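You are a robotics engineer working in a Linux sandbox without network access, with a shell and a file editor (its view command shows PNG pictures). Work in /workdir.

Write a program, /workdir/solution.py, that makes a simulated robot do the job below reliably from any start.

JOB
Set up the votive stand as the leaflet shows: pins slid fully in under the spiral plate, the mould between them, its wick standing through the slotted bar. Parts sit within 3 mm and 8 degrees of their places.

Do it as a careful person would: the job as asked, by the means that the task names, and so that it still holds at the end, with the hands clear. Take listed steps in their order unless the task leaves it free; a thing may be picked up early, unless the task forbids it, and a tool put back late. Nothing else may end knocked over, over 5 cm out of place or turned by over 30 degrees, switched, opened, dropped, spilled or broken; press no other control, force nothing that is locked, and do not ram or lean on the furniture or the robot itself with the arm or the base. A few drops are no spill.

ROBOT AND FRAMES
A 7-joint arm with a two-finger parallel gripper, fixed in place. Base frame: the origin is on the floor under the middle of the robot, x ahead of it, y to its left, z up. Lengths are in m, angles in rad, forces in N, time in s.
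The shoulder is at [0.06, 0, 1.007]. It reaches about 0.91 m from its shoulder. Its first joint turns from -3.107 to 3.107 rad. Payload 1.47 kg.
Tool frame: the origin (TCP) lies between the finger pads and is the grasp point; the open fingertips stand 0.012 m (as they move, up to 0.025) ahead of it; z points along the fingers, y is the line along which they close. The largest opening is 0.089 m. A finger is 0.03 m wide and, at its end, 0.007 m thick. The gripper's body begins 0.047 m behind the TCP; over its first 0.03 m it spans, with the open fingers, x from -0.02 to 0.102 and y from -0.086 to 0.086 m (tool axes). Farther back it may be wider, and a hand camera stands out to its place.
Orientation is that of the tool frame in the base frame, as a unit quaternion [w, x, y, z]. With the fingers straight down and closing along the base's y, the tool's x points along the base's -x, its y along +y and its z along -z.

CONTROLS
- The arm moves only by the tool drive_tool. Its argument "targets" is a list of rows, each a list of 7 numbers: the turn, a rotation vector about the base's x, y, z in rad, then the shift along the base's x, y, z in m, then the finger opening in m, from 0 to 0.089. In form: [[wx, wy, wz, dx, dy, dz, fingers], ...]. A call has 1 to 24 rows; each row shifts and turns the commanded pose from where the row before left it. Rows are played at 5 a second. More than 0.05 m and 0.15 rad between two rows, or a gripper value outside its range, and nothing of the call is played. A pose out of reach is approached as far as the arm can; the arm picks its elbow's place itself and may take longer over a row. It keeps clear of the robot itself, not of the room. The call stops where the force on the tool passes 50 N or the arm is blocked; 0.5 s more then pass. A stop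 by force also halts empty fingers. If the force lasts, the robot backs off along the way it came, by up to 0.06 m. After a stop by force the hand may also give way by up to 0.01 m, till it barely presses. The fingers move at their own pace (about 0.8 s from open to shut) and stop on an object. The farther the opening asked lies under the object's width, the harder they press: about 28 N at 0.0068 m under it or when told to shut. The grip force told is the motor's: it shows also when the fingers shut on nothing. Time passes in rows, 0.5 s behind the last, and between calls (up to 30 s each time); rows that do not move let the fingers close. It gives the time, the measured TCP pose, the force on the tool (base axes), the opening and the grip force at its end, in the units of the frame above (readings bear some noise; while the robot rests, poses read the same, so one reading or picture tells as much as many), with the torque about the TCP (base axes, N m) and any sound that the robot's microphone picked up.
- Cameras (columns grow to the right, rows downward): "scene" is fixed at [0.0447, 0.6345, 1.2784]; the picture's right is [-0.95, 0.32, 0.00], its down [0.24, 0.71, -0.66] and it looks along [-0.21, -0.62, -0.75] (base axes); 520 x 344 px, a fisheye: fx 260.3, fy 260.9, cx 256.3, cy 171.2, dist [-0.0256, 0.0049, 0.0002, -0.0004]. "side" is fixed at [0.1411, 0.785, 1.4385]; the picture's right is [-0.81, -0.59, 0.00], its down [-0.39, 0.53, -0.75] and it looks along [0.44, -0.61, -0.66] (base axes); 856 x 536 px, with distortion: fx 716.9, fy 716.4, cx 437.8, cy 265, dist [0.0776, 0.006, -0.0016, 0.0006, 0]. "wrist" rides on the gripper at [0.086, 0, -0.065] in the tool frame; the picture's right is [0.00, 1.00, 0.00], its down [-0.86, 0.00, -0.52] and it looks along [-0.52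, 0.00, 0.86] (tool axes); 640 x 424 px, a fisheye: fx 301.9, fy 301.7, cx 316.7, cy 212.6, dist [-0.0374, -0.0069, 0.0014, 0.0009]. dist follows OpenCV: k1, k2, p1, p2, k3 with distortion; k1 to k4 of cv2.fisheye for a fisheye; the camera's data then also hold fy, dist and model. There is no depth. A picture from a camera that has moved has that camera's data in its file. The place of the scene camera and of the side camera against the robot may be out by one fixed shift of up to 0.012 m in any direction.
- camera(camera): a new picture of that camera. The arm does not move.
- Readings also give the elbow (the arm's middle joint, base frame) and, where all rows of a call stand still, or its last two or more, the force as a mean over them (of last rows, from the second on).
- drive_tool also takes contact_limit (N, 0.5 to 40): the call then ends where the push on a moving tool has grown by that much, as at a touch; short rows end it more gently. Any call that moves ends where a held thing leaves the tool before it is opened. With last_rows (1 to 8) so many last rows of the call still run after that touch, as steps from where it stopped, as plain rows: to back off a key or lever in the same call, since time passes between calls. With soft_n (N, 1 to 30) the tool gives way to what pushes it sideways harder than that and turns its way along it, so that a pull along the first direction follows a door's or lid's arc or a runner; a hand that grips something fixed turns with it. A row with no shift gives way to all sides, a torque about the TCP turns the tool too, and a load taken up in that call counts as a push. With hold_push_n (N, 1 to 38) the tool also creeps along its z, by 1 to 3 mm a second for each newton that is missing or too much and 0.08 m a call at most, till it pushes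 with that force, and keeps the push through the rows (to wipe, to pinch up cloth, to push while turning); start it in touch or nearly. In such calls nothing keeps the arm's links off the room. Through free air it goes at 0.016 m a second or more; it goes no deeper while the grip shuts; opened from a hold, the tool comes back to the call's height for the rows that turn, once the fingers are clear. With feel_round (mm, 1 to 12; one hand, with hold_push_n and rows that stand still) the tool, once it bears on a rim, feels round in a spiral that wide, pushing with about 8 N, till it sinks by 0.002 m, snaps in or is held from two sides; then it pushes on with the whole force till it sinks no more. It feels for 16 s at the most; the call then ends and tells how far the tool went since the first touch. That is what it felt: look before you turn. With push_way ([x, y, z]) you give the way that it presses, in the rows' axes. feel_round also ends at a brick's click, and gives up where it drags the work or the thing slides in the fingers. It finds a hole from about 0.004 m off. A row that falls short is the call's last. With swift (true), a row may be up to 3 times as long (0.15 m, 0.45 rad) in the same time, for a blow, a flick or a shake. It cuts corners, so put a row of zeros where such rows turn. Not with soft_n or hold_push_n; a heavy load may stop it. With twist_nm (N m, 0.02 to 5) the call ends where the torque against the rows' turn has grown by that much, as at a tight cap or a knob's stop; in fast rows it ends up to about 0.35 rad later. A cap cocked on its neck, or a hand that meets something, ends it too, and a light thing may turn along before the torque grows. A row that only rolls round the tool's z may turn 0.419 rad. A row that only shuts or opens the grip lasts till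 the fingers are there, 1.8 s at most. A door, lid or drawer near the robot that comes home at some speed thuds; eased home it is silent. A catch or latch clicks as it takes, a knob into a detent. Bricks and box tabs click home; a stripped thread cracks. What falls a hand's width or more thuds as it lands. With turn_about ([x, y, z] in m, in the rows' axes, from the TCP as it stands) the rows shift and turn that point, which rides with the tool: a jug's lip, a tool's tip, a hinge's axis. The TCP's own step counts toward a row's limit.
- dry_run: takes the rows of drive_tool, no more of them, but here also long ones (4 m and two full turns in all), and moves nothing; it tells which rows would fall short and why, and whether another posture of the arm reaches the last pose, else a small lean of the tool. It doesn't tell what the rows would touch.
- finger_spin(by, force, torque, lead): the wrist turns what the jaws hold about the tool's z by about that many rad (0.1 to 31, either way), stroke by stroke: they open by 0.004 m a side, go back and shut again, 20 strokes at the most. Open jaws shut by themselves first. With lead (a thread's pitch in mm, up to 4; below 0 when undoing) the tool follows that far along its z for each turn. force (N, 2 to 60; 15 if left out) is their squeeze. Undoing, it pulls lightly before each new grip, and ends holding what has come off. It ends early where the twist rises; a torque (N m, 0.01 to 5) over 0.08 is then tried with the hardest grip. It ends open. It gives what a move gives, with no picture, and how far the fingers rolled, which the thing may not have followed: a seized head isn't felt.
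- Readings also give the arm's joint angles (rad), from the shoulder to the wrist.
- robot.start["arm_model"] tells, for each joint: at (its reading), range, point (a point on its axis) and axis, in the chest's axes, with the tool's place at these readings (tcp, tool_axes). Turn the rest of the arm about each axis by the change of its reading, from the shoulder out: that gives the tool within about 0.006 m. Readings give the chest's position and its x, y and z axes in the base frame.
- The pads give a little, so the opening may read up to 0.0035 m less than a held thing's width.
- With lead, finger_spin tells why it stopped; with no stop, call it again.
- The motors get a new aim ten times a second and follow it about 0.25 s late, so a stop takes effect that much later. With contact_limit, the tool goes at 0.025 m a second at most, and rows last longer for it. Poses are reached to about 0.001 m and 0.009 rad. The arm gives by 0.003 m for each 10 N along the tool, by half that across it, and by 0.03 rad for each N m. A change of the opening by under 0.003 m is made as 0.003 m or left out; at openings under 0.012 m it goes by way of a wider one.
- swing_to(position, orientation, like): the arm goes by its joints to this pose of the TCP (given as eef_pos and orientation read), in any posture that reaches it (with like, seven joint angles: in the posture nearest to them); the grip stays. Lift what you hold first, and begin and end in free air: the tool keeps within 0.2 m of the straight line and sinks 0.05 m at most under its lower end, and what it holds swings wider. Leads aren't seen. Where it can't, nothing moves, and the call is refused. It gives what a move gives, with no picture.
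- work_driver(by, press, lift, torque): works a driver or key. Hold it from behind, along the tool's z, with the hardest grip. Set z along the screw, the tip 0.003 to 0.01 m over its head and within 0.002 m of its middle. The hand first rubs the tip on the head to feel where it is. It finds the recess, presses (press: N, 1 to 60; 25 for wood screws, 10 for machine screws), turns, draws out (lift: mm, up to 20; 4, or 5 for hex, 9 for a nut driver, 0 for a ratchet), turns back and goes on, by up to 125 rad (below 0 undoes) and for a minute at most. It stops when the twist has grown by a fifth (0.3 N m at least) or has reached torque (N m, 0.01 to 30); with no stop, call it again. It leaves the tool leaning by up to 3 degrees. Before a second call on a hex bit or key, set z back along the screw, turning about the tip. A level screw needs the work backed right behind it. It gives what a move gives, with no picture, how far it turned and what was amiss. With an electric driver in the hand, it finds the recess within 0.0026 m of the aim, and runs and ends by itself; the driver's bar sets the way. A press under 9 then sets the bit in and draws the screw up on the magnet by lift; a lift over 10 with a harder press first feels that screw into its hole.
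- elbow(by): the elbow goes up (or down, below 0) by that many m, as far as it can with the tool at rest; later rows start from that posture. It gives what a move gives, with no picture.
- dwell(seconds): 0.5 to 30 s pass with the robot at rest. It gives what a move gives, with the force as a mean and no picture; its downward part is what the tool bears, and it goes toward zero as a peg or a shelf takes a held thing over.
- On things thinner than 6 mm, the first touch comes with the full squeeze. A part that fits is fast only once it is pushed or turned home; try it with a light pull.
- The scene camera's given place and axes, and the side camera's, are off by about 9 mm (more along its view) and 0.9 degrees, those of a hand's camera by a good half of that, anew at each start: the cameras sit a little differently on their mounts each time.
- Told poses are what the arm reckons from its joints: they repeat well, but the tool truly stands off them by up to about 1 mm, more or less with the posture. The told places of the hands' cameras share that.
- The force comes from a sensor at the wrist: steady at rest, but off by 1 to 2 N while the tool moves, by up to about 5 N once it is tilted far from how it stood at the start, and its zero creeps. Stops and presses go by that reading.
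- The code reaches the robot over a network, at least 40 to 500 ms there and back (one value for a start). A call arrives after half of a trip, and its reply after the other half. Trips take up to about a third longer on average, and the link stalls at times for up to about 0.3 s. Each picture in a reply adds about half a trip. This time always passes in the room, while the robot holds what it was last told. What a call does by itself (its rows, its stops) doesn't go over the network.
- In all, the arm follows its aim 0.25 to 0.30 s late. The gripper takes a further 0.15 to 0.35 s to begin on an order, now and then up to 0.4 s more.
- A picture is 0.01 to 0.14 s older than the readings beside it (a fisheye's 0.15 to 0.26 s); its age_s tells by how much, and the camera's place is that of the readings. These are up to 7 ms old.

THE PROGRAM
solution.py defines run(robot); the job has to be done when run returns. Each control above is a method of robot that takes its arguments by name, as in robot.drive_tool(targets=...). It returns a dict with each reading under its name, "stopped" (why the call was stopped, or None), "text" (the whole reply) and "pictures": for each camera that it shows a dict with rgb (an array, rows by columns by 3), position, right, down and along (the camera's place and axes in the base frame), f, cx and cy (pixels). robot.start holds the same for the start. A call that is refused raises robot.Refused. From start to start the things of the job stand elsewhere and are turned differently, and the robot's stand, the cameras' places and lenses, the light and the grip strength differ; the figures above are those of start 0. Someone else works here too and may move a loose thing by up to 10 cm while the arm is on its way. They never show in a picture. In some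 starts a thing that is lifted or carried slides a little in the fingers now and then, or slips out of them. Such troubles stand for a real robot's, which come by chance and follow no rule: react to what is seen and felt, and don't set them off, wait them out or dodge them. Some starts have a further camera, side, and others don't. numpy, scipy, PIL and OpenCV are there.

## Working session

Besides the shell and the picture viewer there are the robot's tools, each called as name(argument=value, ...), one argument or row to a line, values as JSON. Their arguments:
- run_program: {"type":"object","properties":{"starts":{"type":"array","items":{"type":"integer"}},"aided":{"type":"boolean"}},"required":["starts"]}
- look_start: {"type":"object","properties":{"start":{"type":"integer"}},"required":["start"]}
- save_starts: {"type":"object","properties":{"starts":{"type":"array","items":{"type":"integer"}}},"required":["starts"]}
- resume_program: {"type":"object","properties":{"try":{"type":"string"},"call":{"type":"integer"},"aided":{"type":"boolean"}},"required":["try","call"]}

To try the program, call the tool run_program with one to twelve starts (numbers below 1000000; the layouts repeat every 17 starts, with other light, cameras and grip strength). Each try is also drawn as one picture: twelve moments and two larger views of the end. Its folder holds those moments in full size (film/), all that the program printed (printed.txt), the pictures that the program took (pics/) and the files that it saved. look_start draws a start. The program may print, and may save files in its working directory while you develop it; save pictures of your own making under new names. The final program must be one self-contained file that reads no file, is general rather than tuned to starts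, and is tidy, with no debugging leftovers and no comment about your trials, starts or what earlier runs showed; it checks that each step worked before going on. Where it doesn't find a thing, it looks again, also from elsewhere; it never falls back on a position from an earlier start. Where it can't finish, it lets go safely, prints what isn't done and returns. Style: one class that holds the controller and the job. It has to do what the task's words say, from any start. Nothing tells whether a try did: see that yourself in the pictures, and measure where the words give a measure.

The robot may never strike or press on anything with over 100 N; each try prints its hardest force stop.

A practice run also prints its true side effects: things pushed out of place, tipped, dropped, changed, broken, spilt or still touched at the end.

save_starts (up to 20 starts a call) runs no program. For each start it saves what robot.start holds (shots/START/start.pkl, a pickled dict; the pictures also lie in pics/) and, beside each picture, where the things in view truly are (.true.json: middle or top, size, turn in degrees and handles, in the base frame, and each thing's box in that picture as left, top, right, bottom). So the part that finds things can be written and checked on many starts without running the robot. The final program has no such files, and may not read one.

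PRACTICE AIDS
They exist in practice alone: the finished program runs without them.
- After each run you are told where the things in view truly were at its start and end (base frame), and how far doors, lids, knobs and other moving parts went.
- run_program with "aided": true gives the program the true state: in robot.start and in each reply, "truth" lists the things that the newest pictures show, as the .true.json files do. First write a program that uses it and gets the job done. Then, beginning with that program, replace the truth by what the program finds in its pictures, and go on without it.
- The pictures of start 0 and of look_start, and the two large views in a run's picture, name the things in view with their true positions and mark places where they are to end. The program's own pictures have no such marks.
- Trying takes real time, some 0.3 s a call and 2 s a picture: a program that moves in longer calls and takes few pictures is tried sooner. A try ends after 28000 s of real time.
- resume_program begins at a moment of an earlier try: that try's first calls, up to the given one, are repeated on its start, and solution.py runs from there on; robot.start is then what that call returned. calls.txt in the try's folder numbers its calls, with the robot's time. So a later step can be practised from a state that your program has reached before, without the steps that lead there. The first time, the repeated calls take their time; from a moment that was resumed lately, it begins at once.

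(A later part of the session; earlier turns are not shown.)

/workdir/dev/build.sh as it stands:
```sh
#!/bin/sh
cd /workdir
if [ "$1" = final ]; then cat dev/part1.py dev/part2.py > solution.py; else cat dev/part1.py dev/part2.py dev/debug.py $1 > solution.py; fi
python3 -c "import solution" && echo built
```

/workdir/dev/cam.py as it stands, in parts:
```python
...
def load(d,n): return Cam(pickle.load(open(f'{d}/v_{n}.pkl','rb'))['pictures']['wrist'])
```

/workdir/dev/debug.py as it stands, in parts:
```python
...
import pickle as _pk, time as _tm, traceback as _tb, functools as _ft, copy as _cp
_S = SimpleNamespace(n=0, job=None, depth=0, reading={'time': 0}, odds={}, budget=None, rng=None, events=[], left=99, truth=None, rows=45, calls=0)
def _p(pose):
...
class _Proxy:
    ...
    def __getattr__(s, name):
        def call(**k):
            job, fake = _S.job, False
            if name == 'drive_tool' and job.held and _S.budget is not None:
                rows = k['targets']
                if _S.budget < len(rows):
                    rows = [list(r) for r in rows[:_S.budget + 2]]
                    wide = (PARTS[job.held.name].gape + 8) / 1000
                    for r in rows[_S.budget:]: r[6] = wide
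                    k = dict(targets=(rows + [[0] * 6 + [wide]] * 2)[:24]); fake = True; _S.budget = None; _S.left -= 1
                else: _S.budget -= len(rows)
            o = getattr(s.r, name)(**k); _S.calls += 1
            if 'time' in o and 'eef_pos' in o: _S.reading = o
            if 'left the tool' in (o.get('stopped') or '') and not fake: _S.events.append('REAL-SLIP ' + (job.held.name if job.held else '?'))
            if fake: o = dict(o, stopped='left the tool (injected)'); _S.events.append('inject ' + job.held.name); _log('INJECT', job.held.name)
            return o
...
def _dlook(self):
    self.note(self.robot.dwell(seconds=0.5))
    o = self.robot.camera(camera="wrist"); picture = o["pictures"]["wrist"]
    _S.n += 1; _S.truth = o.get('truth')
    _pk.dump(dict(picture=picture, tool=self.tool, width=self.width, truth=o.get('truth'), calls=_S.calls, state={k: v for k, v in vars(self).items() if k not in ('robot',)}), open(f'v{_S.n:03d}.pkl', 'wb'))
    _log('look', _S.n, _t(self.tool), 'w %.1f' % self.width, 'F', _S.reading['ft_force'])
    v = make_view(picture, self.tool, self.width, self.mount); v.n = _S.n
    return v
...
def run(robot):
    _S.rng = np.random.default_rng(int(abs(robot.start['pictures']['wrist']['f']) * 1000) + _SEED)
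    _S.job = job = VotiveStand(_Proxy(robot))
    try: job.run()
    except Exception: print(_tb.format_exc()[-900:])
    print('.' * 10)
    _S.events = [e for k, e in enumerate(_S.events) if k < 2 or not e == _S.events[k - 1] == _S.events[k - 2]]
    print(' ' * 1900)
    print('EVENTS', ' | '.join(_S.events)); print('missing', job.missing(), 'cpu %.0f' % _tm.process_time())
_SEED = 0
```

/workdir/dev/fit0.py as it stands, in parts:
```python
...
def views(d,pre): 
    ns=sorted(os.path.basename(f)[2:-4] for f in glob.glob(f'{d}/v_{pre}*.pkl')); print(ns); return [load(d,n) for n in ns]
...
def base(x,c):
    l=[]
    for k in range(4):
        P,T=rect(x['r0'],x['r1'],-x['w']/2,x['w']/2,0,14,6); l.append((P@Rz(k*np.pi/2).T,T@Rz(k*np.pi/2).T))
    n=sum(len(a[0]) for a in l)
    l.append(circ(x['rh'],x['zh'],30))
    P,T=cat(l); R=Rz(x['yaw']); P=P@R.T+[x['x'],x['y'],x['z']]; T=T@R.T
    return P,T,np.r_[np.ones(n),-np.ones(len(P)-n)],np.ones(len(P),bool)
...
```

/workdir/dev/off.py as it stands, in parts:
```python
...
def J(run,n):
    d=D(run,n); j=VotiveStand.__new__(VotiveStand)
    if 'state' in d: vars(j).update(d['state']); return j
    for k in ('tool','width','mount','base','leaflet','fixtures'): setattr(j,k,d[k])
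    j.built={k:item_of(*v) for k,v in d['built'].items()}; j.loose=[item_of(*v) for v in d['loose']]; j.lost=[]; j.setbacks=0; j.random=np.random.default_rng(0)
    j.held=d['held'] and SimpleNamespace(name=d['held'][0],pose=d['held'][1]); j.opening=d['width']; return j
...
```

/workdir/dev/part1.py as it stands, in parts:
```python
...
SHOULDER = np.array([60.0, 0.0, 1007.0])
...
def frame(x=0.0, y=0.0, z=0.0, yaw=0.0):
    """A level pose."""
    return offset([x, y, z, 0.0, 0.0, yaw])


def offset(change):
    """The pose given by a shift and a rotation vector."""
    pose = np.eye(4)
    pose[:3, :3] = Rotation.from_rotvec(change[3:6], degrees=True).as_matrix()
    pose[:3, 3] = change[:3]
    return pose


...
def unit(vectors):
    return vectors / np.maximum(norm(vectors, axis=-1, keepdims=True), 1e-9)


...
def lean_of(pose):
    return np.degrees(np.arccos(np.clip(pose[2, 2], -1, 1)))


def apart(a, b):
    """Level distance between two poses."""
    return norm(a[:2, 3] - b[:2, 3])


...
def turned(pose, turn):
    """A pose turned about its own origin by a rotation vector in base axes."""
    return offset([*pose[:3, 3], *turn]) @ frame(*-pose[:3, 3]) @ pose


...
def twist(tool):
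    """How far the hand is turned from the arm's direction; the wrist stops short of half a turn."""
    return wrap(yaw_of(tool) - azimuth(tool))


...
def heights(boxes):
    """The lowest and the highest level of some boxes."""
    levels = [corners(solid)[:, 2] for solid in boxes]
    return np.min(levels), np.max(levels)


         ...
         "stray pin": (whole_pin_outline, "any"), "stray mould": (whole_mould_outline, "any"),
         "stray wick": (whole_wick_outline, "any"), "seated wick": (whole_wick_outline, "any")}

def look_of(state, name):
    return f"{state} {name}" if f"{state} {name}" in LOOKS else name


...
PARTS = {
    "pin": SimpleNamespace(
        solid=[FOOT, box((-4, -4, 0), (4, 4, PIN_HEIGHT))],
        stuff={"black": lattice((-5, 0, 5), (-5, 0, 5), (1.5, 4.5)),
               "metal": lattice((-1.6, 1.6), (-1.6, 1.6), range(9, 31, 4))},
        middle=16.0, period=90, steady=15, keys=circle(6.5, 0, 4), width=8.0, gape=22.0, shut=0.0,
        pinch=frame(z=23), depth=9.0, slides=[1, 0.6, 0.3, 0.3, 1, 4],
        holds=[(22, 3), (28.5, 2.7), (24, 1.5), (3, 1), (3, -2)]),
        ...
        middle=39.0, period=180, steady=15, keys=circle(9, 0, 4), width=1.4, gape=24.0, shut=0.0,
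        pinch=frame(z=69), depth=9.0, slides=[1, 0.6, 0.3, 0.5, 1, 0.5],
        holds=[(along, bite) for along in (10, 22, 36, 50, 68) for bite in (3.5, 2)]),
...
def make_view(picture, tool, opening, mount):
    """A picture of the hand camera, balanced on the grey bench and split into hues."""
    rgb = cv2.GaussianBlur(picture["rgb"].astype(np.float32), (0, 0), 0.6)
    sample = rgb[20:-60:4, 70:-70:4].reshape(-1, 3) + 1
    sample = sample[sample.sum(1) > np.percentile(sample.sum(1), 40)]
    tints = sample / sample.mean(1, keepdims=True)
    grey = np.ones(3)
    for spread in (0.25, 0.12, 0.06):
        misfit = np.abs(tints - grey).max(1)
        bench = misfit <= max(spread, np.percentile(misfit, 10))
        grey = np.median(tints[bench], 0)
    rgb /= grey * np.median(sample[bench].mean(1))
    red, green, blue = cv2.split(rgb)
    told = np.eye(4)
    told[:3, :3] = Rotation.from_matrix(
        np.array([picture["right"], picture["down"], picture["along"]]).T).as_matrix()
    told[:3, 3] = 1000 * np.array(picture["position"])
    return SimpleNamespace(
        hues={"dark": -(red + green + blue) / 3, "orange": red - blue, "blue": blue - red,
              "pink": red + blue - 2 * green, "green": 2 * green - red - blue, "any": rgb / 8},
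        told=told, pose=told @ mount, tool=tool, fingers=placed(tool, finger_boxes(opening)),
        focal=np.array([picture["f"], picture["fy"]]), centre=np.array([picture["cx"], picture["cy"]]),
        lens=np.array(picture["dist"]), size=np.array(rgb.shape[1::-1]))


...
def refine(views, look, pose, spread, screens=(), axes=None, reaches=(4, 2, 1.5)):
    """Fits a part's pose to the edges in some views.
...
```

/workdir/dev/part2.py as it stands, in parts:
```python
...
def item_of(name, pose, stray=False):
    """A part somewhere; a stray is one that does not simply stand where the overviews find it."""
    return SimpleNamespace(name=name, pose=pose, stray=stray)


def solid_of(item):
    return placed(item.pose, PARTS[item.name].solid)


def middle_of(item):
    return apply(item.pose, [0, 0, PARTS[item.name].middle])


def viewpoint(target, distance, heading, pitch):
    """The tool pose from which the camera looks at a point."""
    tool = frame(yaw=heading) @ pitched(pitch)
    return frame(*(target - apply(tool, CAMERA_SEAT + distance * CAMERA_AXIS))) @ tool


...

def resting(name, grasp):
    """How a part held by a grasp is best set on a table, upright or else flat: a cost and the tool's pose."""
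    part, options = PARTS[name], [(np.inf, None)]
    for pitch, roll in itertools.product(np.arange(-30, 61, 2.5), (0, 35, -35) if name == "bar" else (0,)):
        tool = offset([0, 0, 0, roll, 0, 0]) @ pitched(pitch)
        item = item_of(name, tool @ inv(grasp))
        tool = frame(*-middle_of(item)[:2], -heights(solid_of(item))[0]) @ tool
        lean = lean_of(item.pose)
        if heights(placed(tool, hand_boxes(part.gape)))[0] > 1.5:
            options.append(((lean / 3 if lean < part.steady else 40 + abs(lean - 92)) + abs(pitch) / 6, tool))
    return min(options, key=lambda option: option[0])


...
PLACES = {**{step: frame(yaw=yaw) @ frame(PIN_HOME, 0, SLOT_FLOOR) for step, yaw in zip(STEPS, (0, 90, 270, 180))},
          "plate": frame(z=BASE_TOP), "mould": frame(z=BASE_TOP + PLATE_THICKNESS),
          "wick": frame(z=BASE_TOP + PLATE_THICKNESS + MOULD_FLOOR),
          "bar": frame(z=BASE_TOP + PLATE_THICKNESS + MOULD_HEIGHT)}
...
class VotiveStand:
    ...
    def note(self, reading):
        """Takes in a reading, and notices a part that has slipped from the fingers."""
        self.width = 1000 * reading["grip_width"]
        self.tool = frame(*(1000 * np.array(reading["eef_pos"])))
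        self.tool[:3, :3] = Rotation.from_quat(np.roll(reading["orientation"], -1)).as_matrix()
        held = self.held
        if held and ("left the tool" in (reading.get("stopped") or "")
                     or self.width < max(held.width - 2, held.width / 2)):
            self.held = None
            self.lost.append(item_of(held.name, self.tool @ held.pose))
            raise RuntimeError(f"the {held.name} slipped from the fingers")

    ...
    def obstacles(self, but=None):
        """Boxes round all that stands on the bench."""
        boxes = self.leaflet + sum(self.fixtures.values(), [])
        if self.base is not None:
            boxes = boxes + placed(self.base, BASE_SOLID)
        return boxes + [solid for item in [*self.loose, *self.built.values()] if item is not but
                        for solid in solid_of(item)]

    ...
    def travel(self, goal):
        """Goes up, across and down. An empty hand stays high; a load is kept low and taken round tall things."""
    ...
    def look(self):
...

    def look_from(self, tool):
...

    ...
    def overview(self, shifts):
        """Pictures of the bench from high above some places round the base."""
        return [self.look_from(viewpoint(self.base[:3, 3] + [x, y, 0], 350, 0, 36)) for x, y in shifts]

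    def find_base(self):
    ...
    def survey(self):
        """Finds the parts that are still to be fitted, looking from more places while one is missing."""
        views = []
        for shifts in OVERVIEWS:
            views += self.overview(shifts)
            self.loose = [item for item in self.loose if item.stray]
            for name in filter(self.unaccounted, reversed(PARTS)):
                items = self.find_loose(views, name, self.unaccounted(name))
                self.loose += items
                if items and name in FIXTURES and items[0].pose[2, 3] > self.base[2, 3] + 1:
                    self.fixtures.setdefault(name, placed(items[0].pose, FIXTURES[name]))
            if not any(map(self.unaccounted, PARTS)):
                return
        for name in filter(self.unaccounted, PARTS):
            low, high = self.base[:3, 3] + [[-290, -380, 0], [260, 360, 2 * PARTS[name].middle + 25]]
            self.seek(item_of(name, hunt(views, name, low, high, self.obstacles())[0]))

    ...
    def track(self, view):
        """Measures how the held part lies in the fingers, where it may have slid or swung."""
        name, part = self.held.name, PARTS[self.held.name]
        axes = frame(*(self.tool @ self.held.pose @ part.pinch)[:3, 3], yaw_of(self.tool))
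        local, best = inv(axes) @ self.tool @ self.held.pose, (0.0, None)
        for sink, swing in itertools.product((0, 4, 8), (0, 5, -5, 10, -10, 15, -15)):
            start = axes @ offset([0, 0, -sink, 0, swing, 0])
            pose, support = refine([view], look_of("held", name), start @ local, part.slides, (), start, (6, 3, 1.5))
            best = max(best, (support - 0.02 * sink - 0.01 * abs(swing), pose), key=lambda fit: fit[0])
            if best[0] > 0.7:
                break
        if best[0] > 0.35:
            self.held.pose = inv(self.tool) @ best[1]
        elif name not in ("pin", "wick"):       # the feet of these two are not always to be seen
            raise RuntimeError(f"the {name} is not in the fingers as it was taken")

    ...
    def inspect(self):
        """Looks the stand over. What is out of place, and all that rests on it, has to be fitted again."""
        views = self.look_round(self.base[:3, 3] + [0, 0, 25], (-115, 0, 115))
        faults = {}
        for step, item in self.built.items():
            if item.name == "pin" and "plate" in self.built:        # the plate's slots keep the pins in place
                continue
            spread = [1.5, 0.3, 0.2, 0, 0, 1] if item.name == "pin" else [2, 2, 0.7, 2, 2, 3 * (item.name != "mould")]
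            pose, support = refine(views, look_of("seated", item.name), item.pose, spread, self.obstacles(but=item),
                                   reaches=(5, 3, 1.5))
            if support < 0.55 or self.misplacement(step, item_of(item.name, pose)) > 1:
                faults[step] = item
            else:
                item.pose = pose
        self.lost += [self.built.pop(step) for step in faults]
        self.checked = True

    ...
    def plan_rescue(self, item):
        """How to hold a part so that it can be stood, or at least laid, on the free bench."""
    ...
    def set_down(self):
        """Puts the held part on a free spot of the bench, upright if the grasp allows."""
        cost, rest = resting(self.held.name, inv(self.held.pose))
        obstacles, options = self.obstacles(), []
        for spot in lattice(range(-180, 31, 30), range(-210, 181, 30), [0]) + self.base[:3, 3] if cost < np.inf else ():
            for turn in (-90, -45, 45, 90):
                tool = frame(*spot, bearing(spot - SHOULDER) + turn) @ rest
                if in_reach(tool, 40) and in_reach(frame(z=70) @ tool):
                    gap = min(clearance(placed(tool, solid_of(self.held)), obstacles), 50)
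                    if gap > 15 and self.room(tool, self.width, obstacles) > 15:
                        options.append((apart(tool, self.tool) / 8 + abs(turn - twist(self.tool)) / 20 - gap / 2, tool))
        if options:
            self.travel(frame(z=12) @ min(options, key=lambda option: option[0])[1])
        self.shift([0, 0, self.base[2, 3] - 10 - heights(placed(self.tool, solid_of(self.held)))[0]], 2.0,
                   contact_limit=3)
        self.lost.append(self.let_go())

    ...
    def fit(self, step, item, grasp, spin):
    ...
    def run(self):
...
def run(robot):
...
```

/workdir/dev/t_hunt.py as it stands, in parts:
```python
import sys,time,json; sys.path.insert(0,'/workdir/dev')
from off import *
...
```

View /tmp/m.png

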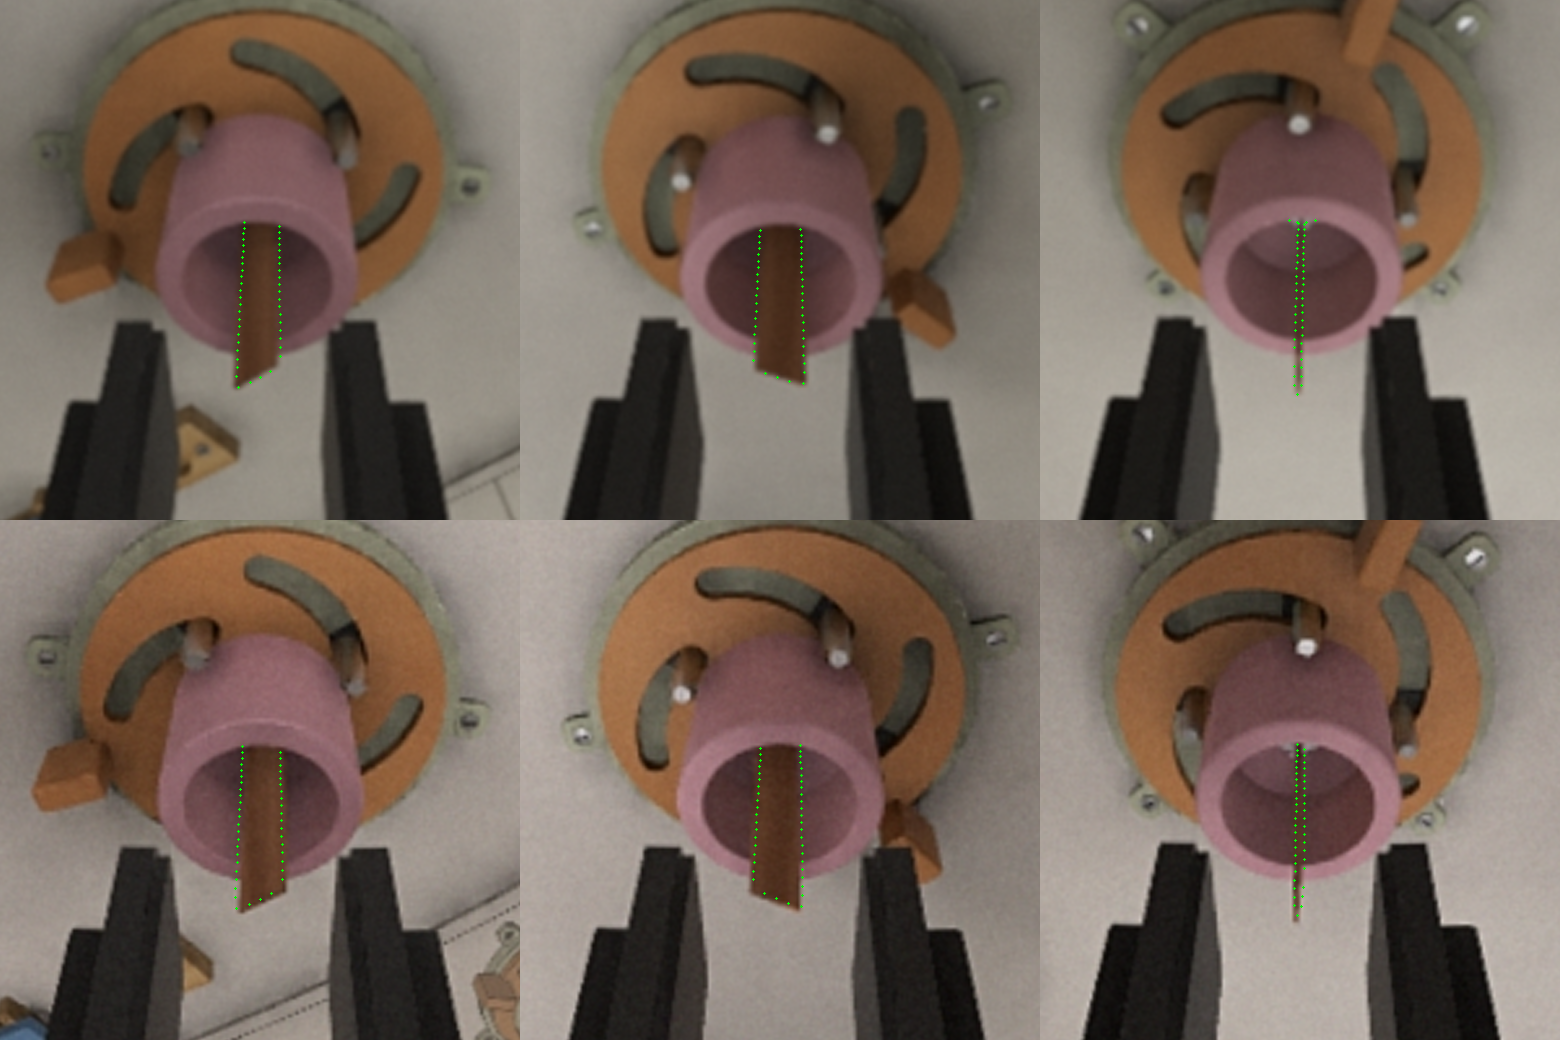

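```bash
cd /workdir; cat > dev/ed.py <<'E'
class F:
    def __init__(s,n): s.n='/workdir/dev/'+n; s.p=open(s.n).read()
    def __enter__(s): return s.rep
    def rep(s,a,b):
        assert s.p.count(a)==1,(s.p.count(a),a)
        s.p=s.p.replace(a,b)
    def __exit__(s,t,*a):
        if t is None: open(s.n,'w').write(s.p)
E
python3 - <<'E'
import sys; sys.path.insert(0,'/workdir/dev')
from ed import F
with F('part1.py') as rep:
    rep('''"stray wick": (whole_wick_outline, "any"), "seated wick": (whole_wick_outline, "any")}''','''"stray wick": (whole_wick_outline, "any")}''')
    rep('''    red, green, blue = cv2.split(rgb)
''','''    red, green, blue = cv2.split(rgb)
    light, orange, pink = (red + green + blue) / 3, red - blue, red + blue - 2 * green
''')
    rep('''        hues={"dark": -(red + green + blue) / 3, "orange": red - blue, "blue": blue - red,
              "pink": red + blue - 2 * green, "green": 2 * green - red - blue, "any": rgb / 8},
''','''        hues={"dark": -light, "orange": orange, "blue": -orange, "pink": pink, "green": -pink,
              "any": cv2.merge([light / 4.6, orange / 2.5, pink / 4])},
''')
    rep("slides=[1, 0.6, 0.3, 0.3, 1, 4]","slides=[1, 0.25, 0.3, 0.3, 1, 4]")
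    rep("slides=[1, 0.6, 0.3, 0.5, 1, 0.5]","slides=[1, 0.4, 0.3, 0.5, 1, 0.5]")
with F('part2.py') as rep:
    rep('''def resting(name, grasp):''','''def pinched(name, pose):
    """A part's pose in the tool frame once the pads have pressed it to their middle and square to them."""
    patch = pose @ PARTS[name].pinch
    across = patch[:3, :2] @ patch[1, :2] if name in ("pin", "mould") else patch[:3, 1] * patch[1, 1]
    square = turned(patch, np.degrees(np.cross(unit(across), [0, 1, 0])))
    return frame(y=-patch[1, 3]) @ square @ inv(PARTS[name].pinch)


def resting(name, grasp):''')
    rep('''        name, part = self.held.name, PARTS[self.held.name]
        axes =''','''        name, part = self.held.name, PARTS[self.held.name]
        self.held.pose = pinched(name, self.held.pose)
        axes =''')
    rep('''            best = max(best, (support - 0.02 * sink - 0.01 * abs(swing), pose), key=lambda fit: fit[0])
            if best[0] > 0.7:
                break
''','''            doubt = 0.15 + 0.01 * sink + 0.005 * abs(swing) if sink or swing else 0
            best = max(best, (support - doubt, pose), key=lambda fit: fit[0])
            if best[0] > 0.7:
                break
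''')
    rep('''            pose, support = refine(views, look_of("seated", item.name), item.pose, spread, self.obstacles(but=item),
                                   reaches=(5, 3, 1.5))
            if support < 0.55 or''','''            pose, support = refine(views, item.name, self.base @ PLACES[step], spread, self.obstacles(but=item),
                                   reaches=(6, 3, 1.5))
            if support < 0.5 or''')
with F('debug.py') as rep:
    rep("""'w %.1f' % self.width, 'F', _S.reading['ft_force'])""","""'w %.1f' % self.width, 'J', np.round(_S.reading['joint angles'], 1).tolist())""")
    rep("""    _S.events = [e for""","""    _S.events.append('maxj3 %.1f' % _S.j3)\n    _S.events = [e for""")
    rep("""calls=0)""","""calls=0, j3=0)""")
    rep("""_S.reading = o\n""","""_S.reading = o; _S.j3 = max(_S.j3, abs(o['joint angles'][2]))\n""")
    rep("""    print(' ' * 1900)\n""","")
    rep("""print('.' * 10)""","""print('\\n' * 1900)""")
E
dev/build.sh; python3 dev/t_hunt.py 11 0,3,4 pin,wick,bar,mould | grep -v pick
```

```text
built
(11, 0) pin err [-1.2 -0.5 -1.6] tilt 70/70 trust 0.90 7.6s
(11, 0) pin err [-1.   0.1 -1.3] tilt 73/74 trust 0.96 7.5s
(11, 0) pin err [-0.8 -0.6 -0.4] tilt 1/0 trust 0.96 3.1s
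(11, 0) bar err [-1.4  0.3 -0.7] tilt 3/5 trust 1.30 6.1s
(11, 0) mould err [-1.2  0.2 -2.1] tilt 90/90 trust 1.14 5.9s
(11, 3) pin err [-0.6  0.2 -0.5] tilt 72/71 trust 0.86 7.5s
(11, 3) pin err [-0.1 -1.1 -1.2] tilt 89/86 trust 0.91 7.2s
(11, 3) pin err [-0.  -1.   0.8] tilt 81/86 trust 0.87 7.1s
(11, 3) pin err [-0.6 -0.   0.7] tilt 1/0 trust 0.99 3.0s
(11, 3) wick err [-0.4 -0.5 -0.1] tilt 97/96 trust 1.10 5.9s
(11, 3) bar err [-0.8 -0.8  0.6] tilt 79/80 trust 1.26 5.9s
(11, 3) mould err [ 0.2 -0.8 -0.5] tilt 90/90 trust 1.15 5.8s
(11, 4) pin err [0.1 0.7 3.3] tilt 74/81 trust 0.71 7.8s
(11, 4) pin err [ 0.2  0.1 -0.1] tilt 82/82 trust 0.83 7.3s
(11, 4) pin err [ 0.8 -0.3  1. ] tilt 78/82 trust 0.71 7.1s
(11, 4) pin err [-0.7  0.7  0.9] tilt 2/0 trust 0.96 2.9s
(11, 4) wick err [-0.9  0.  -0. ] tilt 0/0 trust 0.72 5.8s
(11, 4) bar err [-0.9  0.3 -0.2] tilt 13/12 trust 1.26 5.6s
(11, 4) mould err [-1.   0.6 -0.1] tilt 89/90 trust 1.13 5.7s
```

run_program(
  starts=[0,3],
  aided=true,
)

```text
start 0: the program ran to its end; ended at 740 s after 414 calls; force stops 0; side effects: none; picture: runs/014_start0/film.png
truly, at the start (base frame, m): sliding pin middle [0.518, 0.394, 0.736], turned -93.0 degrees; sliding pin middle [0.538, 0.477, 0.736], turned -67.0 degrees; sliding pin middle [0.456, 0.396, 0.736], turned -72.0 degrees; sliding pin middle [0.653, 0.503, 0.736], turned -82.0 degrees; spiral plate middle [0.454, 0.151, 0.733], turned -120.0 degrees; votive mould middle [0.666, 0.411, 0.745], turned 107.0 degrees; short wooden wick middle [0.672, 0.175, 0.763], turned -90.0 degrees; slotted bar middle [0.672, 0.065, 0.735], turned -90.0 degrees
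truly, at the end (base frame, m): sliding pin middle [0.587, 0.268, 0.739], turned -88.0 degrees; sliding pin middle [0.554, 0.3, 0.739], turned -87.0 degrees; sliding pin middle [0.618, 0.301, 0.739], turned -90.0 degrees; sliding pin middle [0.587, 0.332, 0.739], turned 180.0 degrees; spiral plate middle [0.586, 0.292, 0.743], turned -92.0 degrees; votive mould middle [0.586, 0.3, 0.761], turned 107.0 degrees; short wooden wick middle [0.586, 0.301, 0.781], turned -90.0 degrees; slotted bar middle [0.585, 0.301, 0.79], turned -90.0 degrees; votive stand leaflet middle [0.817, 0.288, 0.848], turned -88.0 degrees
l0.0) -> (585.2,301.7,742.6 y-89.8 l0.2) support 0.92
[ 733.1|412]    refine bar [97, 98, 99] (585.6,300.4,785.0 y-90.0 l0.0) -> (584.8,301.5,787.1 y-89.6 l1.1) support 0.97
[ 733.1|412] inspect first pin:0.42 second pin:0.53 third pin:0.37 fourth pin:0.54 plate:0.22 mould:0.38 wick:0.69 bar:0.77 
[ 735.5|413] set_fingers 40.0 -> 40.1 force 0.0 F [1.0, -0.6, 0.2] 
The votive stand is set up.







































































































































































































































































































































































































































































































































































































































































































































































































































































































































































































































































































































































































































































































































































































































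





































































































































































































































































































































































































































































































































EVENTS +first | +second | +third | REAL-SLIP pin | !the pin slipped from the fingers | hunt pin l1 z3 t0.93 | hunt pin l4 z4 t0.85 | +fourth | +plate | +mould | +wick | +bar | maxj3 2.7
missing [] cpu 34

start 3: the program ran to its end; ended at 707 s after 358 calls; force stops 0; side effects: none; picture: runs/014_start3/film.png
truly, at the start (base frame, m): sliding pin middle [0.619, 0.373, 0.736], turned -33.0 degrees; sliding pin middle [0.628, 0.451, 0.736], turned 68.0 degrees; sliding pin middle [0.558, 0.393, 0.736], turned -125.0 degrees; sliding pin middle [0.435, 0.325, 0.736], turned 162.0 degrees; spiral plate middle [0.419, 0.153, 0.733], turned 149.0 degrees; votive mould middle [0.72, 0.425, 0.745], turned 102.0 degrees; short wooden wick middle [0.672, 0.125, 0.763], turned -90.0 degrees; slotted bar middle [0.672, 0.015, 0.735], turned -90.0 degrees
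truly, at the end (base frame, m): sliding pin middle [0.587, 0.219, 0.739], turned -1.0 degrees; sliding pin middle [0.587, 0.282, 0.739], turned 90.0 degrees; sliding pin middle [0.618, 0.25, 0.739], turned -90.0 degrees; sliding pin middle [0.555, 0.25, 0.739], turned -180.0 degrees; spiral plate middle [0.587, 0.242, 0.743], turned -92.0 degrees; votive mould middle [0.587, 0.251, 0.761], turned 102.0 degrees; short wooden wick middle [0.588, 0.251, 0.781], turned -90.0 degrees; slotted bar middle [0.588, 0.251, 0.79], turned -88.0 degrees; votive stand leaflet middle [0.831, 0.153, 0.848], turned -93.0 degrees
735.1 y-89.9 l0.4) support 0.92
[ 699.6|356]    refine wick [82, 83, 84] (586.6,249.7,741.0 y-89.9 l0.0) -> (588.0,250.6,740.8 y-88.8 l0.2) support 0.94
[ 699.6|356]    refine bar [82, 83, 84] (586.6,249.7,785.0 y-89.9 l0.0) -> (588.1,249.9,785.3 y-87.8 l1.8) support 0.98
[ 699.6|356] inspect first pin:0.18 second pin:0.21 third pin:0.23 fourth pin:0.12 plate:0.22 mould:0.25 wick:0.66 bar:0.65 
[ 702.4|357] set_fingers 40.0 -> 39.9 force 0.0 F [0.5, 0.2, 0.0] 
The votive stand is set up.




































































































































































































































































































































































































































































































































































































































































































































































































































































































































































































































































































































































































































































































































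








































































































































































































































































































































































































































































































































































































































EVENTS +first | +second | +third | +fourth | +plate | +mould | +wick | +bar | maxj3 2.5
missing [] cpu 26
```

View /workdir/runs/014_start3/film.png

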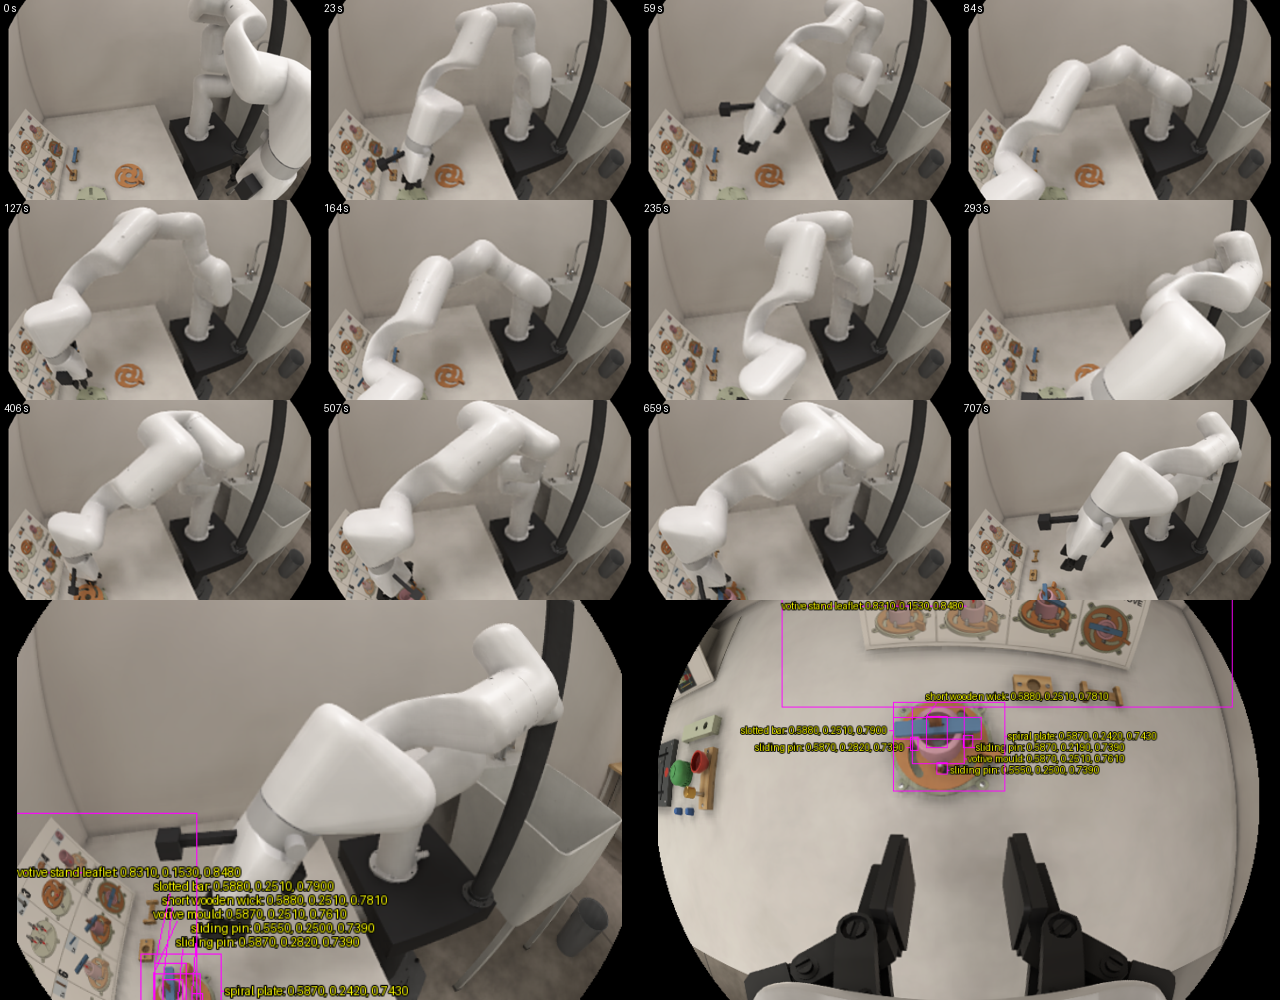

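```bash
cd /workdir; sed -i "s/print('\\\\n' \* 1900)/print(' ' * 1900)/" dev/debug.py; grep -n "1900" dev/debug.py; grep " look " runs/014_start3/printed.txt | sed 's/ w [0-9.]*//' | cut -c13-130
```

```text
92:    print(' ' * 1900)
ook 1 (508.2,230.4,966.2 h0.4 p36.4 r0.1) J [-0.1, -0.2, 0.6, 2.4, -0.6, 0.4, 1.0]
ook 2 (467.4,178.2,966.2 h-0.0 p35.9 r-0.1) J [0.1, -0.4, 0.4, 2.7, -0.4, 0.3, 0.8]
look 3 (467.4,398.1,966.3 h-0.2 p35.9 r-0.1) J [0.0, 0.2, 0.9, 2.0, -1.0, 0.8, 1.6]
look 4 (552.1,231.2,855.8 h25.0 p31.2 r0.2) J [0.0, 0.2, 0.3, 2.4, -0.7, 0.0, 0.5]
look 5 (612.4,215.3,855.4 h125.2 p31.1 r-0.0) J [-0.6, 1.1, 1.2, 1.4, -0.5, 1.3, -1.6]
look 6 (568.0,277.2,856.6 h125.3 p-0.2 r-0.2) J [-0.3, 0.8, 1.1, 1.7, -0.8, 1.2, -1.2]
look 7 (621.3,263.5,856.0 h25.2 p-0.2 r-0.0) J [-0.1, 0.8, 0.8, 1.5, -0.6, 1.1, 0.3]
look 8 (598.2,213.5,857.1 h-74.9 p0.1 r0.1) J [-0.1, 0.5, 0.5, 1.7, -0.3, 1.0, 1.9]
look 9 (578.3,286.9,855.6 h-75.2 p31.1 r0.1) J [0.5, 0.7, 0.3, 1.4, -0.7, 1.4, 2.3]
look 10 (465.0,180.6,965.3 h0.3 p36.2 r0.1) J [0.3, -0.4, 0.2, 2.6, -0.6, 0.4, 1.0]
look 11 (465.7,398.9,965.5 h0.2 p36.0 r-0.0) J [0.4, 0.1, 0.6, 2.1, -0.9, 0.8, 1.5]
look 12 (615.2,365.7,808.4 h56.8 p0.1 r-0.1) J [0.2, 0.9, 0.6, 1.2, -0.5, 1.1, -0.2]
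look 13 (615.3,365.6,784.7 h56.8 p0.1 r-0.1) J [0.2, 1.0, 0.6, 1.2, -0.5, 1.1, -0.1]
look 14 (615.2,366.1,766.1 h57.2 p-0.4 r0.0) J [0.2, 1.0, 0.6, 1.2, -0.5, 1.1, -0.2]
look 15 (586.4,206.8,773.8 h89.6 p0.1 r-0.1) J [-0.2, 0.7, 0.7, 1.8, -0.6, 0.8, -0.8]
look 16 (573.5,261.5,851.8 h140.4 p0.0 r0.1) J [-0.3, 0.7, 0.9, 1.7, -0.6, 1.1, -1.6]
look 17 (602.3,257.7,850.7 h25.5 p-0.0 r-0.4) J [-0.0, 0.6, 0.6, 1.6, -0.4, 1.0, 0.2]
look 18 (586.5,232.3,850.9 h-89.5 p-0.1 r0.2) J [0.2, 0.5, 0.2, 1.7, -0.1, 0.9, 2.1]
look 19 (464.1,179.5,965.9 h-0.4 p36.0 r-0.2) J [0.3, -0.4, 0.2, 2.6, -0.6, 0.4, 1.0]
look 20 (465.1,399.2,966.3 h0.0 p36.0 r-0.2) J [0.4, 0.1, 0.6, 2.1, -0.9, 0.8, 1.5]
look 21 (562.7,388.3,808.6 h146.0 p0.2 r0.2) J [0.1, 0.9, 0.7, 1.4, -0.6, 1.1, -1.5]
look 22 (563.8,389.0,783.7 h145.2 p0.0 r-0.3) J [0.2, 0.9, 0.7, 1.4, -0.7, 1.0, -1.5]
look 23 (564.6,388.6,767.2 h145.7 p-0.1 r-0.8) J [0.2, 1.0, 0.7, 1.4, -0.7, 1.0, -1.5]
look 24 (629.3,249.4,774.7 h179.7 p0.2 r0.6) J [-0.2, 0.9, 0.8, 1.5, -0.7, 1.0, -2.3]
look 25 (573.6,261.2,851.4 h140.3 p-0.2 r-0.5) J [-0.2, 0.6, 0.8, 1.7, -0.5, 1.0, -1.6]
 look 26 (602.6,257.8,851.1 h25.4 p-0.1 r0.2) J [0.1, 0.6, 0.4, 1.6, -0.3, 1.0, 0.2]
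 look 27 (587.2,231.5,851.5 h-89.6 p-0.0 r0.2) J [0.3, 0.5, 0.1, 1.7, -0.1, 0.9, 2.0]
 look 28 (464.6,179.7,964.8 h0.0 p35.9 r-0.2) J [0.4, -0.4, 0.1, 2.6, -0.7, 0.4, 1.0]
 look 29 (464.7,399.1,966.5 h0.2 p36.2 r-0.0) J [0.5, 0.1, 0.4, 2.1, -0.9, 0.7, 1.5]
 look 30 (428.2,327.8,808.6 h-17.7 p0.1 r0.3) J [0.4, 0.3, 0.4, 2.1, -0.2, 0.7, 1.2]
 look 31 (427.5,327.7,783.5 h-18.2 p-0.0 r-0.1) J [0.4, 0.4, 0.3, 2.2, -0.2, 0.6, 1.2]
 look 32 (427.8,327.2,766.2 h-17.1 p-0.6 r0.7) J [0.4, 0.4, 0.3, 2.1, -0.2, 0.6, 1.2]
 look 33 (544.8,250.5,773.4 h0.5 p-0.1 r-0.3) J [0.2, 0.6, 0.3, 1.9, -0.3, 0.7, 0.6]
 look 34 (586.3,232.5,851.5 h-89.5 p0.1 r0.4) J [0.3, 0.5, 0.1, 1.7, -0.0, 0.9, 2.0]
 look 35 (601.9,257.3,851.5 h25.5 p-0.2 r-0.2) J [0.1, 0.6, 0.4, 1.6, -0.3, 1.0, 0.2]
 look 36 (572.9,260.4,851.2 h140.4 p0.0 r0.0) J [-0.2, 0.6, 0.8, 1.7, -0.5, 1.0, -1.6]
 look 37 (464.9,179.8,964.9 h0.0 p36.4 r0.1) J [-0.6, -0.8, 1.1, 2.6, 0.8, 0.4, -0.1]
 look 38 (464.9,399.7,965.8 h-0.1 p35.7 r-0.0) J [-0.9, -0.9, 1.6, 2.1, 0.8, 0.7, 0.4]
 look 39 (624.9,444.6,810.0 h67.8 p9.7 r-0.1) J [-2.1, -1.1, 2.4, 1.1, 0.9, 1.1, -0.9]
 look 40 (625.3,444.4,786.2 h67.8 p10.3 r-0.1) J [-2.1, -1.1, 2.4, 1.1, 0.9, 1.1, -0.9]
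 look 41 (625.3,444.7,766.5 h67.9 p9.8 r0.4) J [-2.1, -1.2, 2.4, 1.1, 0.9, 1.0, -0.9]
 look 42 (586.4,278.4,772.4 h88.9 p10.2 r0.2) J [-2.1, -0.8, 2.4, 1.7, 0.9, 0.9, -1.7]
 look 43 (572.9,260.4,852.0 h140.5 p0.0 r0.4) J [-2.0, -0.6, 2.3, 1.7, 0.5, 1.0, -2.3]
 look 44 (602.3,257.1,851.4 h25.1 p0.1 r0.0) J [-1.9, -0.9, 2.0, 1.6, 0.8, 1.2, -0.5]
 look 45 (586.0,232.5,851.1 h-89.4 p0.0 r-0.2) J [-1.8, -1.1, 1.8, 1.7, 1.1, 1.3, 1.4]
 look 46 (465.1,179.7,964.9 h-0.2 p36.3 r-0.1) J [-0.6, -0.8, 1.1, 2.6, 0.8, 0.4, -0.1]
 look 47 (464.9,399.2,965.9 h-0.3 p35.6 r-0.1) J [-0.9, -0.9, 1.6, 2.1, 0.7, 0.7, 0.4]
 look 48 (381.4,193.1,802.5 h-44.9 p0.1 r-0.0) J [-1.0, -0.7, 1.6, 2.5, 1.0, 0.9, 0.6]
 look 49 (380.9,194.6,776.9 h-45.4 p0.1 r-0.0) J [-1.1, -0.7, 1.7, 2.5, 1.0, 0.8, 0.6]
 look 50 (380.9,194.1,762.0 h-45.4 p0.0 r0.0) J [-1.2, -0.7, 1.8, 2.5, 1.1, 0.8, 0.6]
 look 51 (568.3,188.7,802.0 h72.8 p0.1 r-0.3) J [-2.0, -0.7, 2.2, 1.9, 0.7, 0.9, -1.4]
 look 52 (573.3,261.0,850.9 h140.4 p-0.1 r-0.2) J [-2.1, -0.6, 2.4, 1.7, 0.5, 1.0, -2.3]
 look 53 (601.8,257.5,850.2 h25.5 p-0.1 r-0.0) J [-1.9, -0.9, 2.1, 1.6, 0.8, 1.2, -0.5]
 look 54 (586.8,232.2,851.2 h-89.4 p-0.0 r0.2) J [-1.8, -1.0, 1.8, 1.7, 1.0, 1.3, 1.4]
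 look 55 (465.0,179.5,965.7 h-0.5 p35.9 r-0.3) J [-0.6, -0.7, 1.1, 2.6, 0.8, 0.4, -0.0]
 look 56 (464.7,399.2,965.7 h0.1 p36.4 r0.0) J [-0.9, -0.9, 1.6, 2.1, 0.7, 0.7, 0.4]
 look 57 (715.9,421.5,823.2 h45.2 p19.6 r-0.1) J [-2.3, -1.2, 2.4, 0.9, 0.9, 1.0, -0.6]
 look 58 (716.9,421.2,799.9 h44.9 p20.0 r0.3) J [-2.3, -1.2, 2.4, 0.9, 1.0, 0.9, -0.6]
 look 59 (716.9,421.3,782.6 h45.1 p20.1 r-0.4) J [-2.3, -1.3, 2.4, 0.9, 1.0, 0.9, -0.6]
 look 60 (583.6,246.6,820.2 h45.3 p20.6 r-0.5) J [-1.9, -0.6, 2.3, 2.0, 1.1, 0.6, -1.1]
 look 61 (573.0,260.1,850.9 h140.2 p0.4 r-0.3) J [-2.1, -0.6, 2.4, 1.7, 0.5, 1.0, -2.3]
 look 62 (601.6,257.4,851.3 h25.4 p-0.2 r0.2) J [-1.9, -0.9, 2.1, 1.6, 0.8, 1.2, -0.4]
 look 63 (587.1,232.7,851.2 h-89.5 p0.0 r-0.2) J [-1.8, -1.0, 1.8, 1.7, 1.0, 1.3, 1.4]
 look 64 (465.0,179.5,965.7 h-0.4 p35.7 r-0.2) J [-0.6, -0.8, 1.1, 2.6, 0.8, 0.4, -0.0]
 look 65 (465.1,399.0,965.0 h0.0 p36.2 r0.1) J [-0.9, -0.9, 1.6, 2.1, 0.7, 0.7, 0.4]
 look 66 (686.4,115.3,868.7 h-33.0 p-0.1 r0.0) J [-2.3, -1.0, 2.0, 1.3, 0.9, 1.3, 0.3]
 look 67 (681.2,139.3,870.2 h56.4 p0.4 r-0.2) J [-2.3, -0.9, 2.2, 1.4, 0.7, 1.2, -1.1]
 look 68 (671.9,120.1,861.4 h92.2 p14.6 r0.1) J [-2.5, -0.7, 2.4, 1.5, 0.8, 1.2, -1.9]
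 look 69 (672.2,121.3,837.4 h89.8 p15.3 r-0.0) J [-2.5, -0.8, 2.4, 1.5, 0.8, 1.1, -1.9]
 look 70 (672.0,121.5,825.1 h91.0 p14.1 r-0.3) J [-2.5, -0.8, 2.4, 1.5, 0.8, 1.1, -1.9]
 look 71 (587.0,246.7,879.3 h89.8 p14.8 r-0.2) J [-2.2, -0.5, 2.4, 1.8, 0.7, 1.0, -1.6]
 look 72 (586.4,246.1,837.8 h90.0 p15.4 r0.3) J [-2.2, -0.6, 2.4, 1.8, 0.8, 0.9, -1.7]
 look 73 (557.3,273.9,885.5 h140.2 p0.1 r-0.1) J [-2.0, -0.5, 2.4, 1.7, 0.4, 1.0, -2.2]
 look 74 (621.3,265.8,885.0 h25.4 p-0.2 r-0.2) J [-2.0, -0.8, 2.1, 1.4, 0.7, 1.3, -0.4]
 look 75 (587.5,211.3,885.6 h-89.7 p0.2 r0.0) J [-1.8, -1.0, 1.8, 1.7, 1.0, 1.3, 1.4]
 look 76 (464.0,179.3,965.0 h0.1 p36.1 r0.0) J [-0.5, -0.7, 1.1, 2.6, 0.8, 0.4, -0.0]
 look 77 (465.3,398.9,964.6 h0.2 p36.1 r0.1) J [-0.9, -0.9, 1.6, 2.1, 0.7, 0.7, 0.4]
 look 78 (671.5,14.2,794.9 h90.2 p-0.2 r-0.1) J [-2.5, -0.9, 2.3, 1.6, 0.7, 1.0, -1.9]
 look 79 (670.9,15.2,771.0 h90.2 p0.1 r0.1) J [-2.5, -0.9, 2.4, 1.6, 0.7, 1.0, -2.0]
 look 80 (672.1,14.8,768.2 h90.2 p-0.3 r-0.0) J [-2.5, -0.9, 2.4, 1.6, 0.7, 1.0, -2.0]
 look 81 (587.8,251.3,856.4 h92.1 p-0.5 r0.2) J [-2.0, -0.7, 2.3, 1.7, 0.6, 1.1, -1.5]
 look 82 (557.5,273.8,884.6 h140.3 p-0.2 r0.1) J [-2.0, -0.5, 2.3, 1.7, 0.4, 1.0, -2.2]
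 look 83 (620.6,265.4,885.7 h25.5 p0.0 r-0.1) J [-2.0, -0.9, 2.1, 1.4, 0.8, 1.3, -0.4]
 look 84 (585.9,211.6,885.9 h-89.6 p0.1 r0.1) J [-1.8, -1.0, 1.7, 1.7, 1.0, 1.4, 1.4]
```

```bash
cd /workdir; python3 - <<'E'
import sys; sys.path.insert(0,'/workdir/dev')
from ed import F
with F('part2.py') as rep:
    rep('''        self.width = 1000 * reading["grip_width"]
''','''        self.width = 1000 * reading["grip_width"]
        self.arm_roll = reading["joint angles"][2]
''')
    rep('''        return [self.look_from(viewpoint(self.base[:3, 3] + [x, y, 0], 350, 0, 36)) for x, y in shifts]
''','''        views = []
        for x, y in shifts:
            self.travel(viewpoint(self.base[:3, 3] + [x, y, 0], 350, 0, 36))
            if abs(self.arm_roll) > 0.7:        # the calibration holds only while the elbow stays up
                self.note(self.robot.elbow(by=0.2))
            views.append(self.look())
        return views
''')
with F('debug.py') as rep:
    rep('''    try: job.run()
''','''    if robot.start['time'] > 1:
        import glob as _g, os as _os
        _S.rng = np.random.default_rng()
        for f in _g.glob('/workdir/dev/resume/*.pkl'):
            d = _pk.load(open(f, 'rb'))
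            if norm(d['tool'] - job.tool) < 0.05 and abs(d['picture']['f'] - robot.start['pictures']['wrist']['f']) < 1e-6:
                vars(job).update(d['state']); print('RESUMED', f); job.unfold = lambda: None; break
        else: print('NO STATE'); return
    try: job.run()
''')
E
cat > /tmp/a.py <<'E'
import sys,time; sys.path.insert(0,'dev')
from off import *
j=J((14,3),10); j.loose=[]
for name,z in (('mould',27),('pin',None),('wick',None)):
  for x,y in ((480,150),(560,120),(650,380)):
    out=[]
    for yaw in range(0,360,45):
        lean={'mould':90,'pin':95.5,'wick':96}[name]
        it=item_of(name,frame(0,0,0,yaw)@offset([0,0,0,0,lean,0]),True)
        it.pose=frame(x-middle_of(it)[0],y-middle_of(it)[1],j.base[2,3]-heights(solid_of(it))[0])@it.pose
        j.loose=[it]
        try:
            g=j.plan_rescue(it); c,rest=resting(name,g); t=it.pose@g
            out.append(f"{np.degrees(np.arcsin(t[2,0])):.0f}>{np.degrees(np.arcsin(rest[2,0])):.0f}:l{lean_of(rest@inv(g)):.0f}")
        except RuntimeError: out.append('none')
    print(name,x,y,*out,sep='\t')
E
python3 /tmp/a.py; grep -n "reading\[.joint\|joint" start0/*.txt 2>/dev/null | head -3; python3 -c "
import pickle,glob
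d=pickle.load(open(glob.glob('/workdir/shots/*/start.pkl')[0],'rb')); print(list(d))"
```

```text
mould	480	150	-30>60:l0	-30>60:l0	-30>60:l0	-30>60:l0	-30>60:l0	-30>60:l0	-30>60:l0	-30>60:l0
mould	560	120	-30>60:l0	-30>60:l0	-30>60:l0	-30>60:l0	0>2:l92	-30>60:l0	-30>60:l0	-30>60:l0
mould	650	380	0>-2:l92	0>-2:l92	0>-2:l92	-30>60:l0	-30>60:l0	0>2:l92	-30>60:l0	0>-2:l92
pin	480	150	-30>60:l6	-30>60:l6	-30>60:l6	-30>60:l6	-30>60:l6	-30>60:l6	-30>60:l6	-30>60:l6
pin	560	120	-30>60:l6	-30>60:l6	-30>60:l6	-30>60:l6	0>-2:l93	-30>60:l6	-30>60:l6	-30>60:l6
pin	650	380	-0>2:l93	-0>2:l93	-0>2:l93	-30>60:l6	-30>60:l6	0>-2:l93	-30>60:l6	-0>2:l93
wick	480	150	-30>60:l6	-30>60:l6	-30>60:l6	-30>60:l6	-30>60:l6	-30>60:l6	-30>60:l6	-30>60:l6
wick	560	120	-30>60:l6	-30>60:l6	-30>60:l6	-30>60:l6	-30>60:l6	-30>60:l6	-30>60:l6	-30>60:l6
wick	650	380	-0>5:l91	-0>5:l91	-0>5:l91	-30>60:l6	-30>60:l6	0>-5:l91	-30>60:l6	0>5:l91
['stopped', 'text', 'time', 'eef_pos', 'orientation', 'ft_force', 'ft_torque', 'grip_width', 'gripper_force', 'joint angles', 'elbow', 'chest position', 'chest axes', 'pictures', 'arm_model']
```

```bash
cd /workdir; python3 - <<'E'
import sys; sys.path.insert(0,'/workdir/dev')
from ed import F
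with F('part2.py') as rep:
    rep('''                        options.append((apart(tool, self.tool) / 8 + abs(turn - twist(self.tool)) / 20 - gap / 2, tool))
''','''                        stretch = max(0, norm((spot - SHOULDER)[:2]) - 520)
                        way = apart(tool, self.tool) / 8 + abs(turn - twist(self.tool)) / 20
                        options.append((way + stretch / 2 - gap / 2, tool))
''')
E
echo "_S.odds={'pin':.8}; _S.left=4; _S.rows=32; _SEED=1" > /tmp/x.py; dev/build.sh /tmp/x.py; mkdir -p dev/resume
```

```text
built
```

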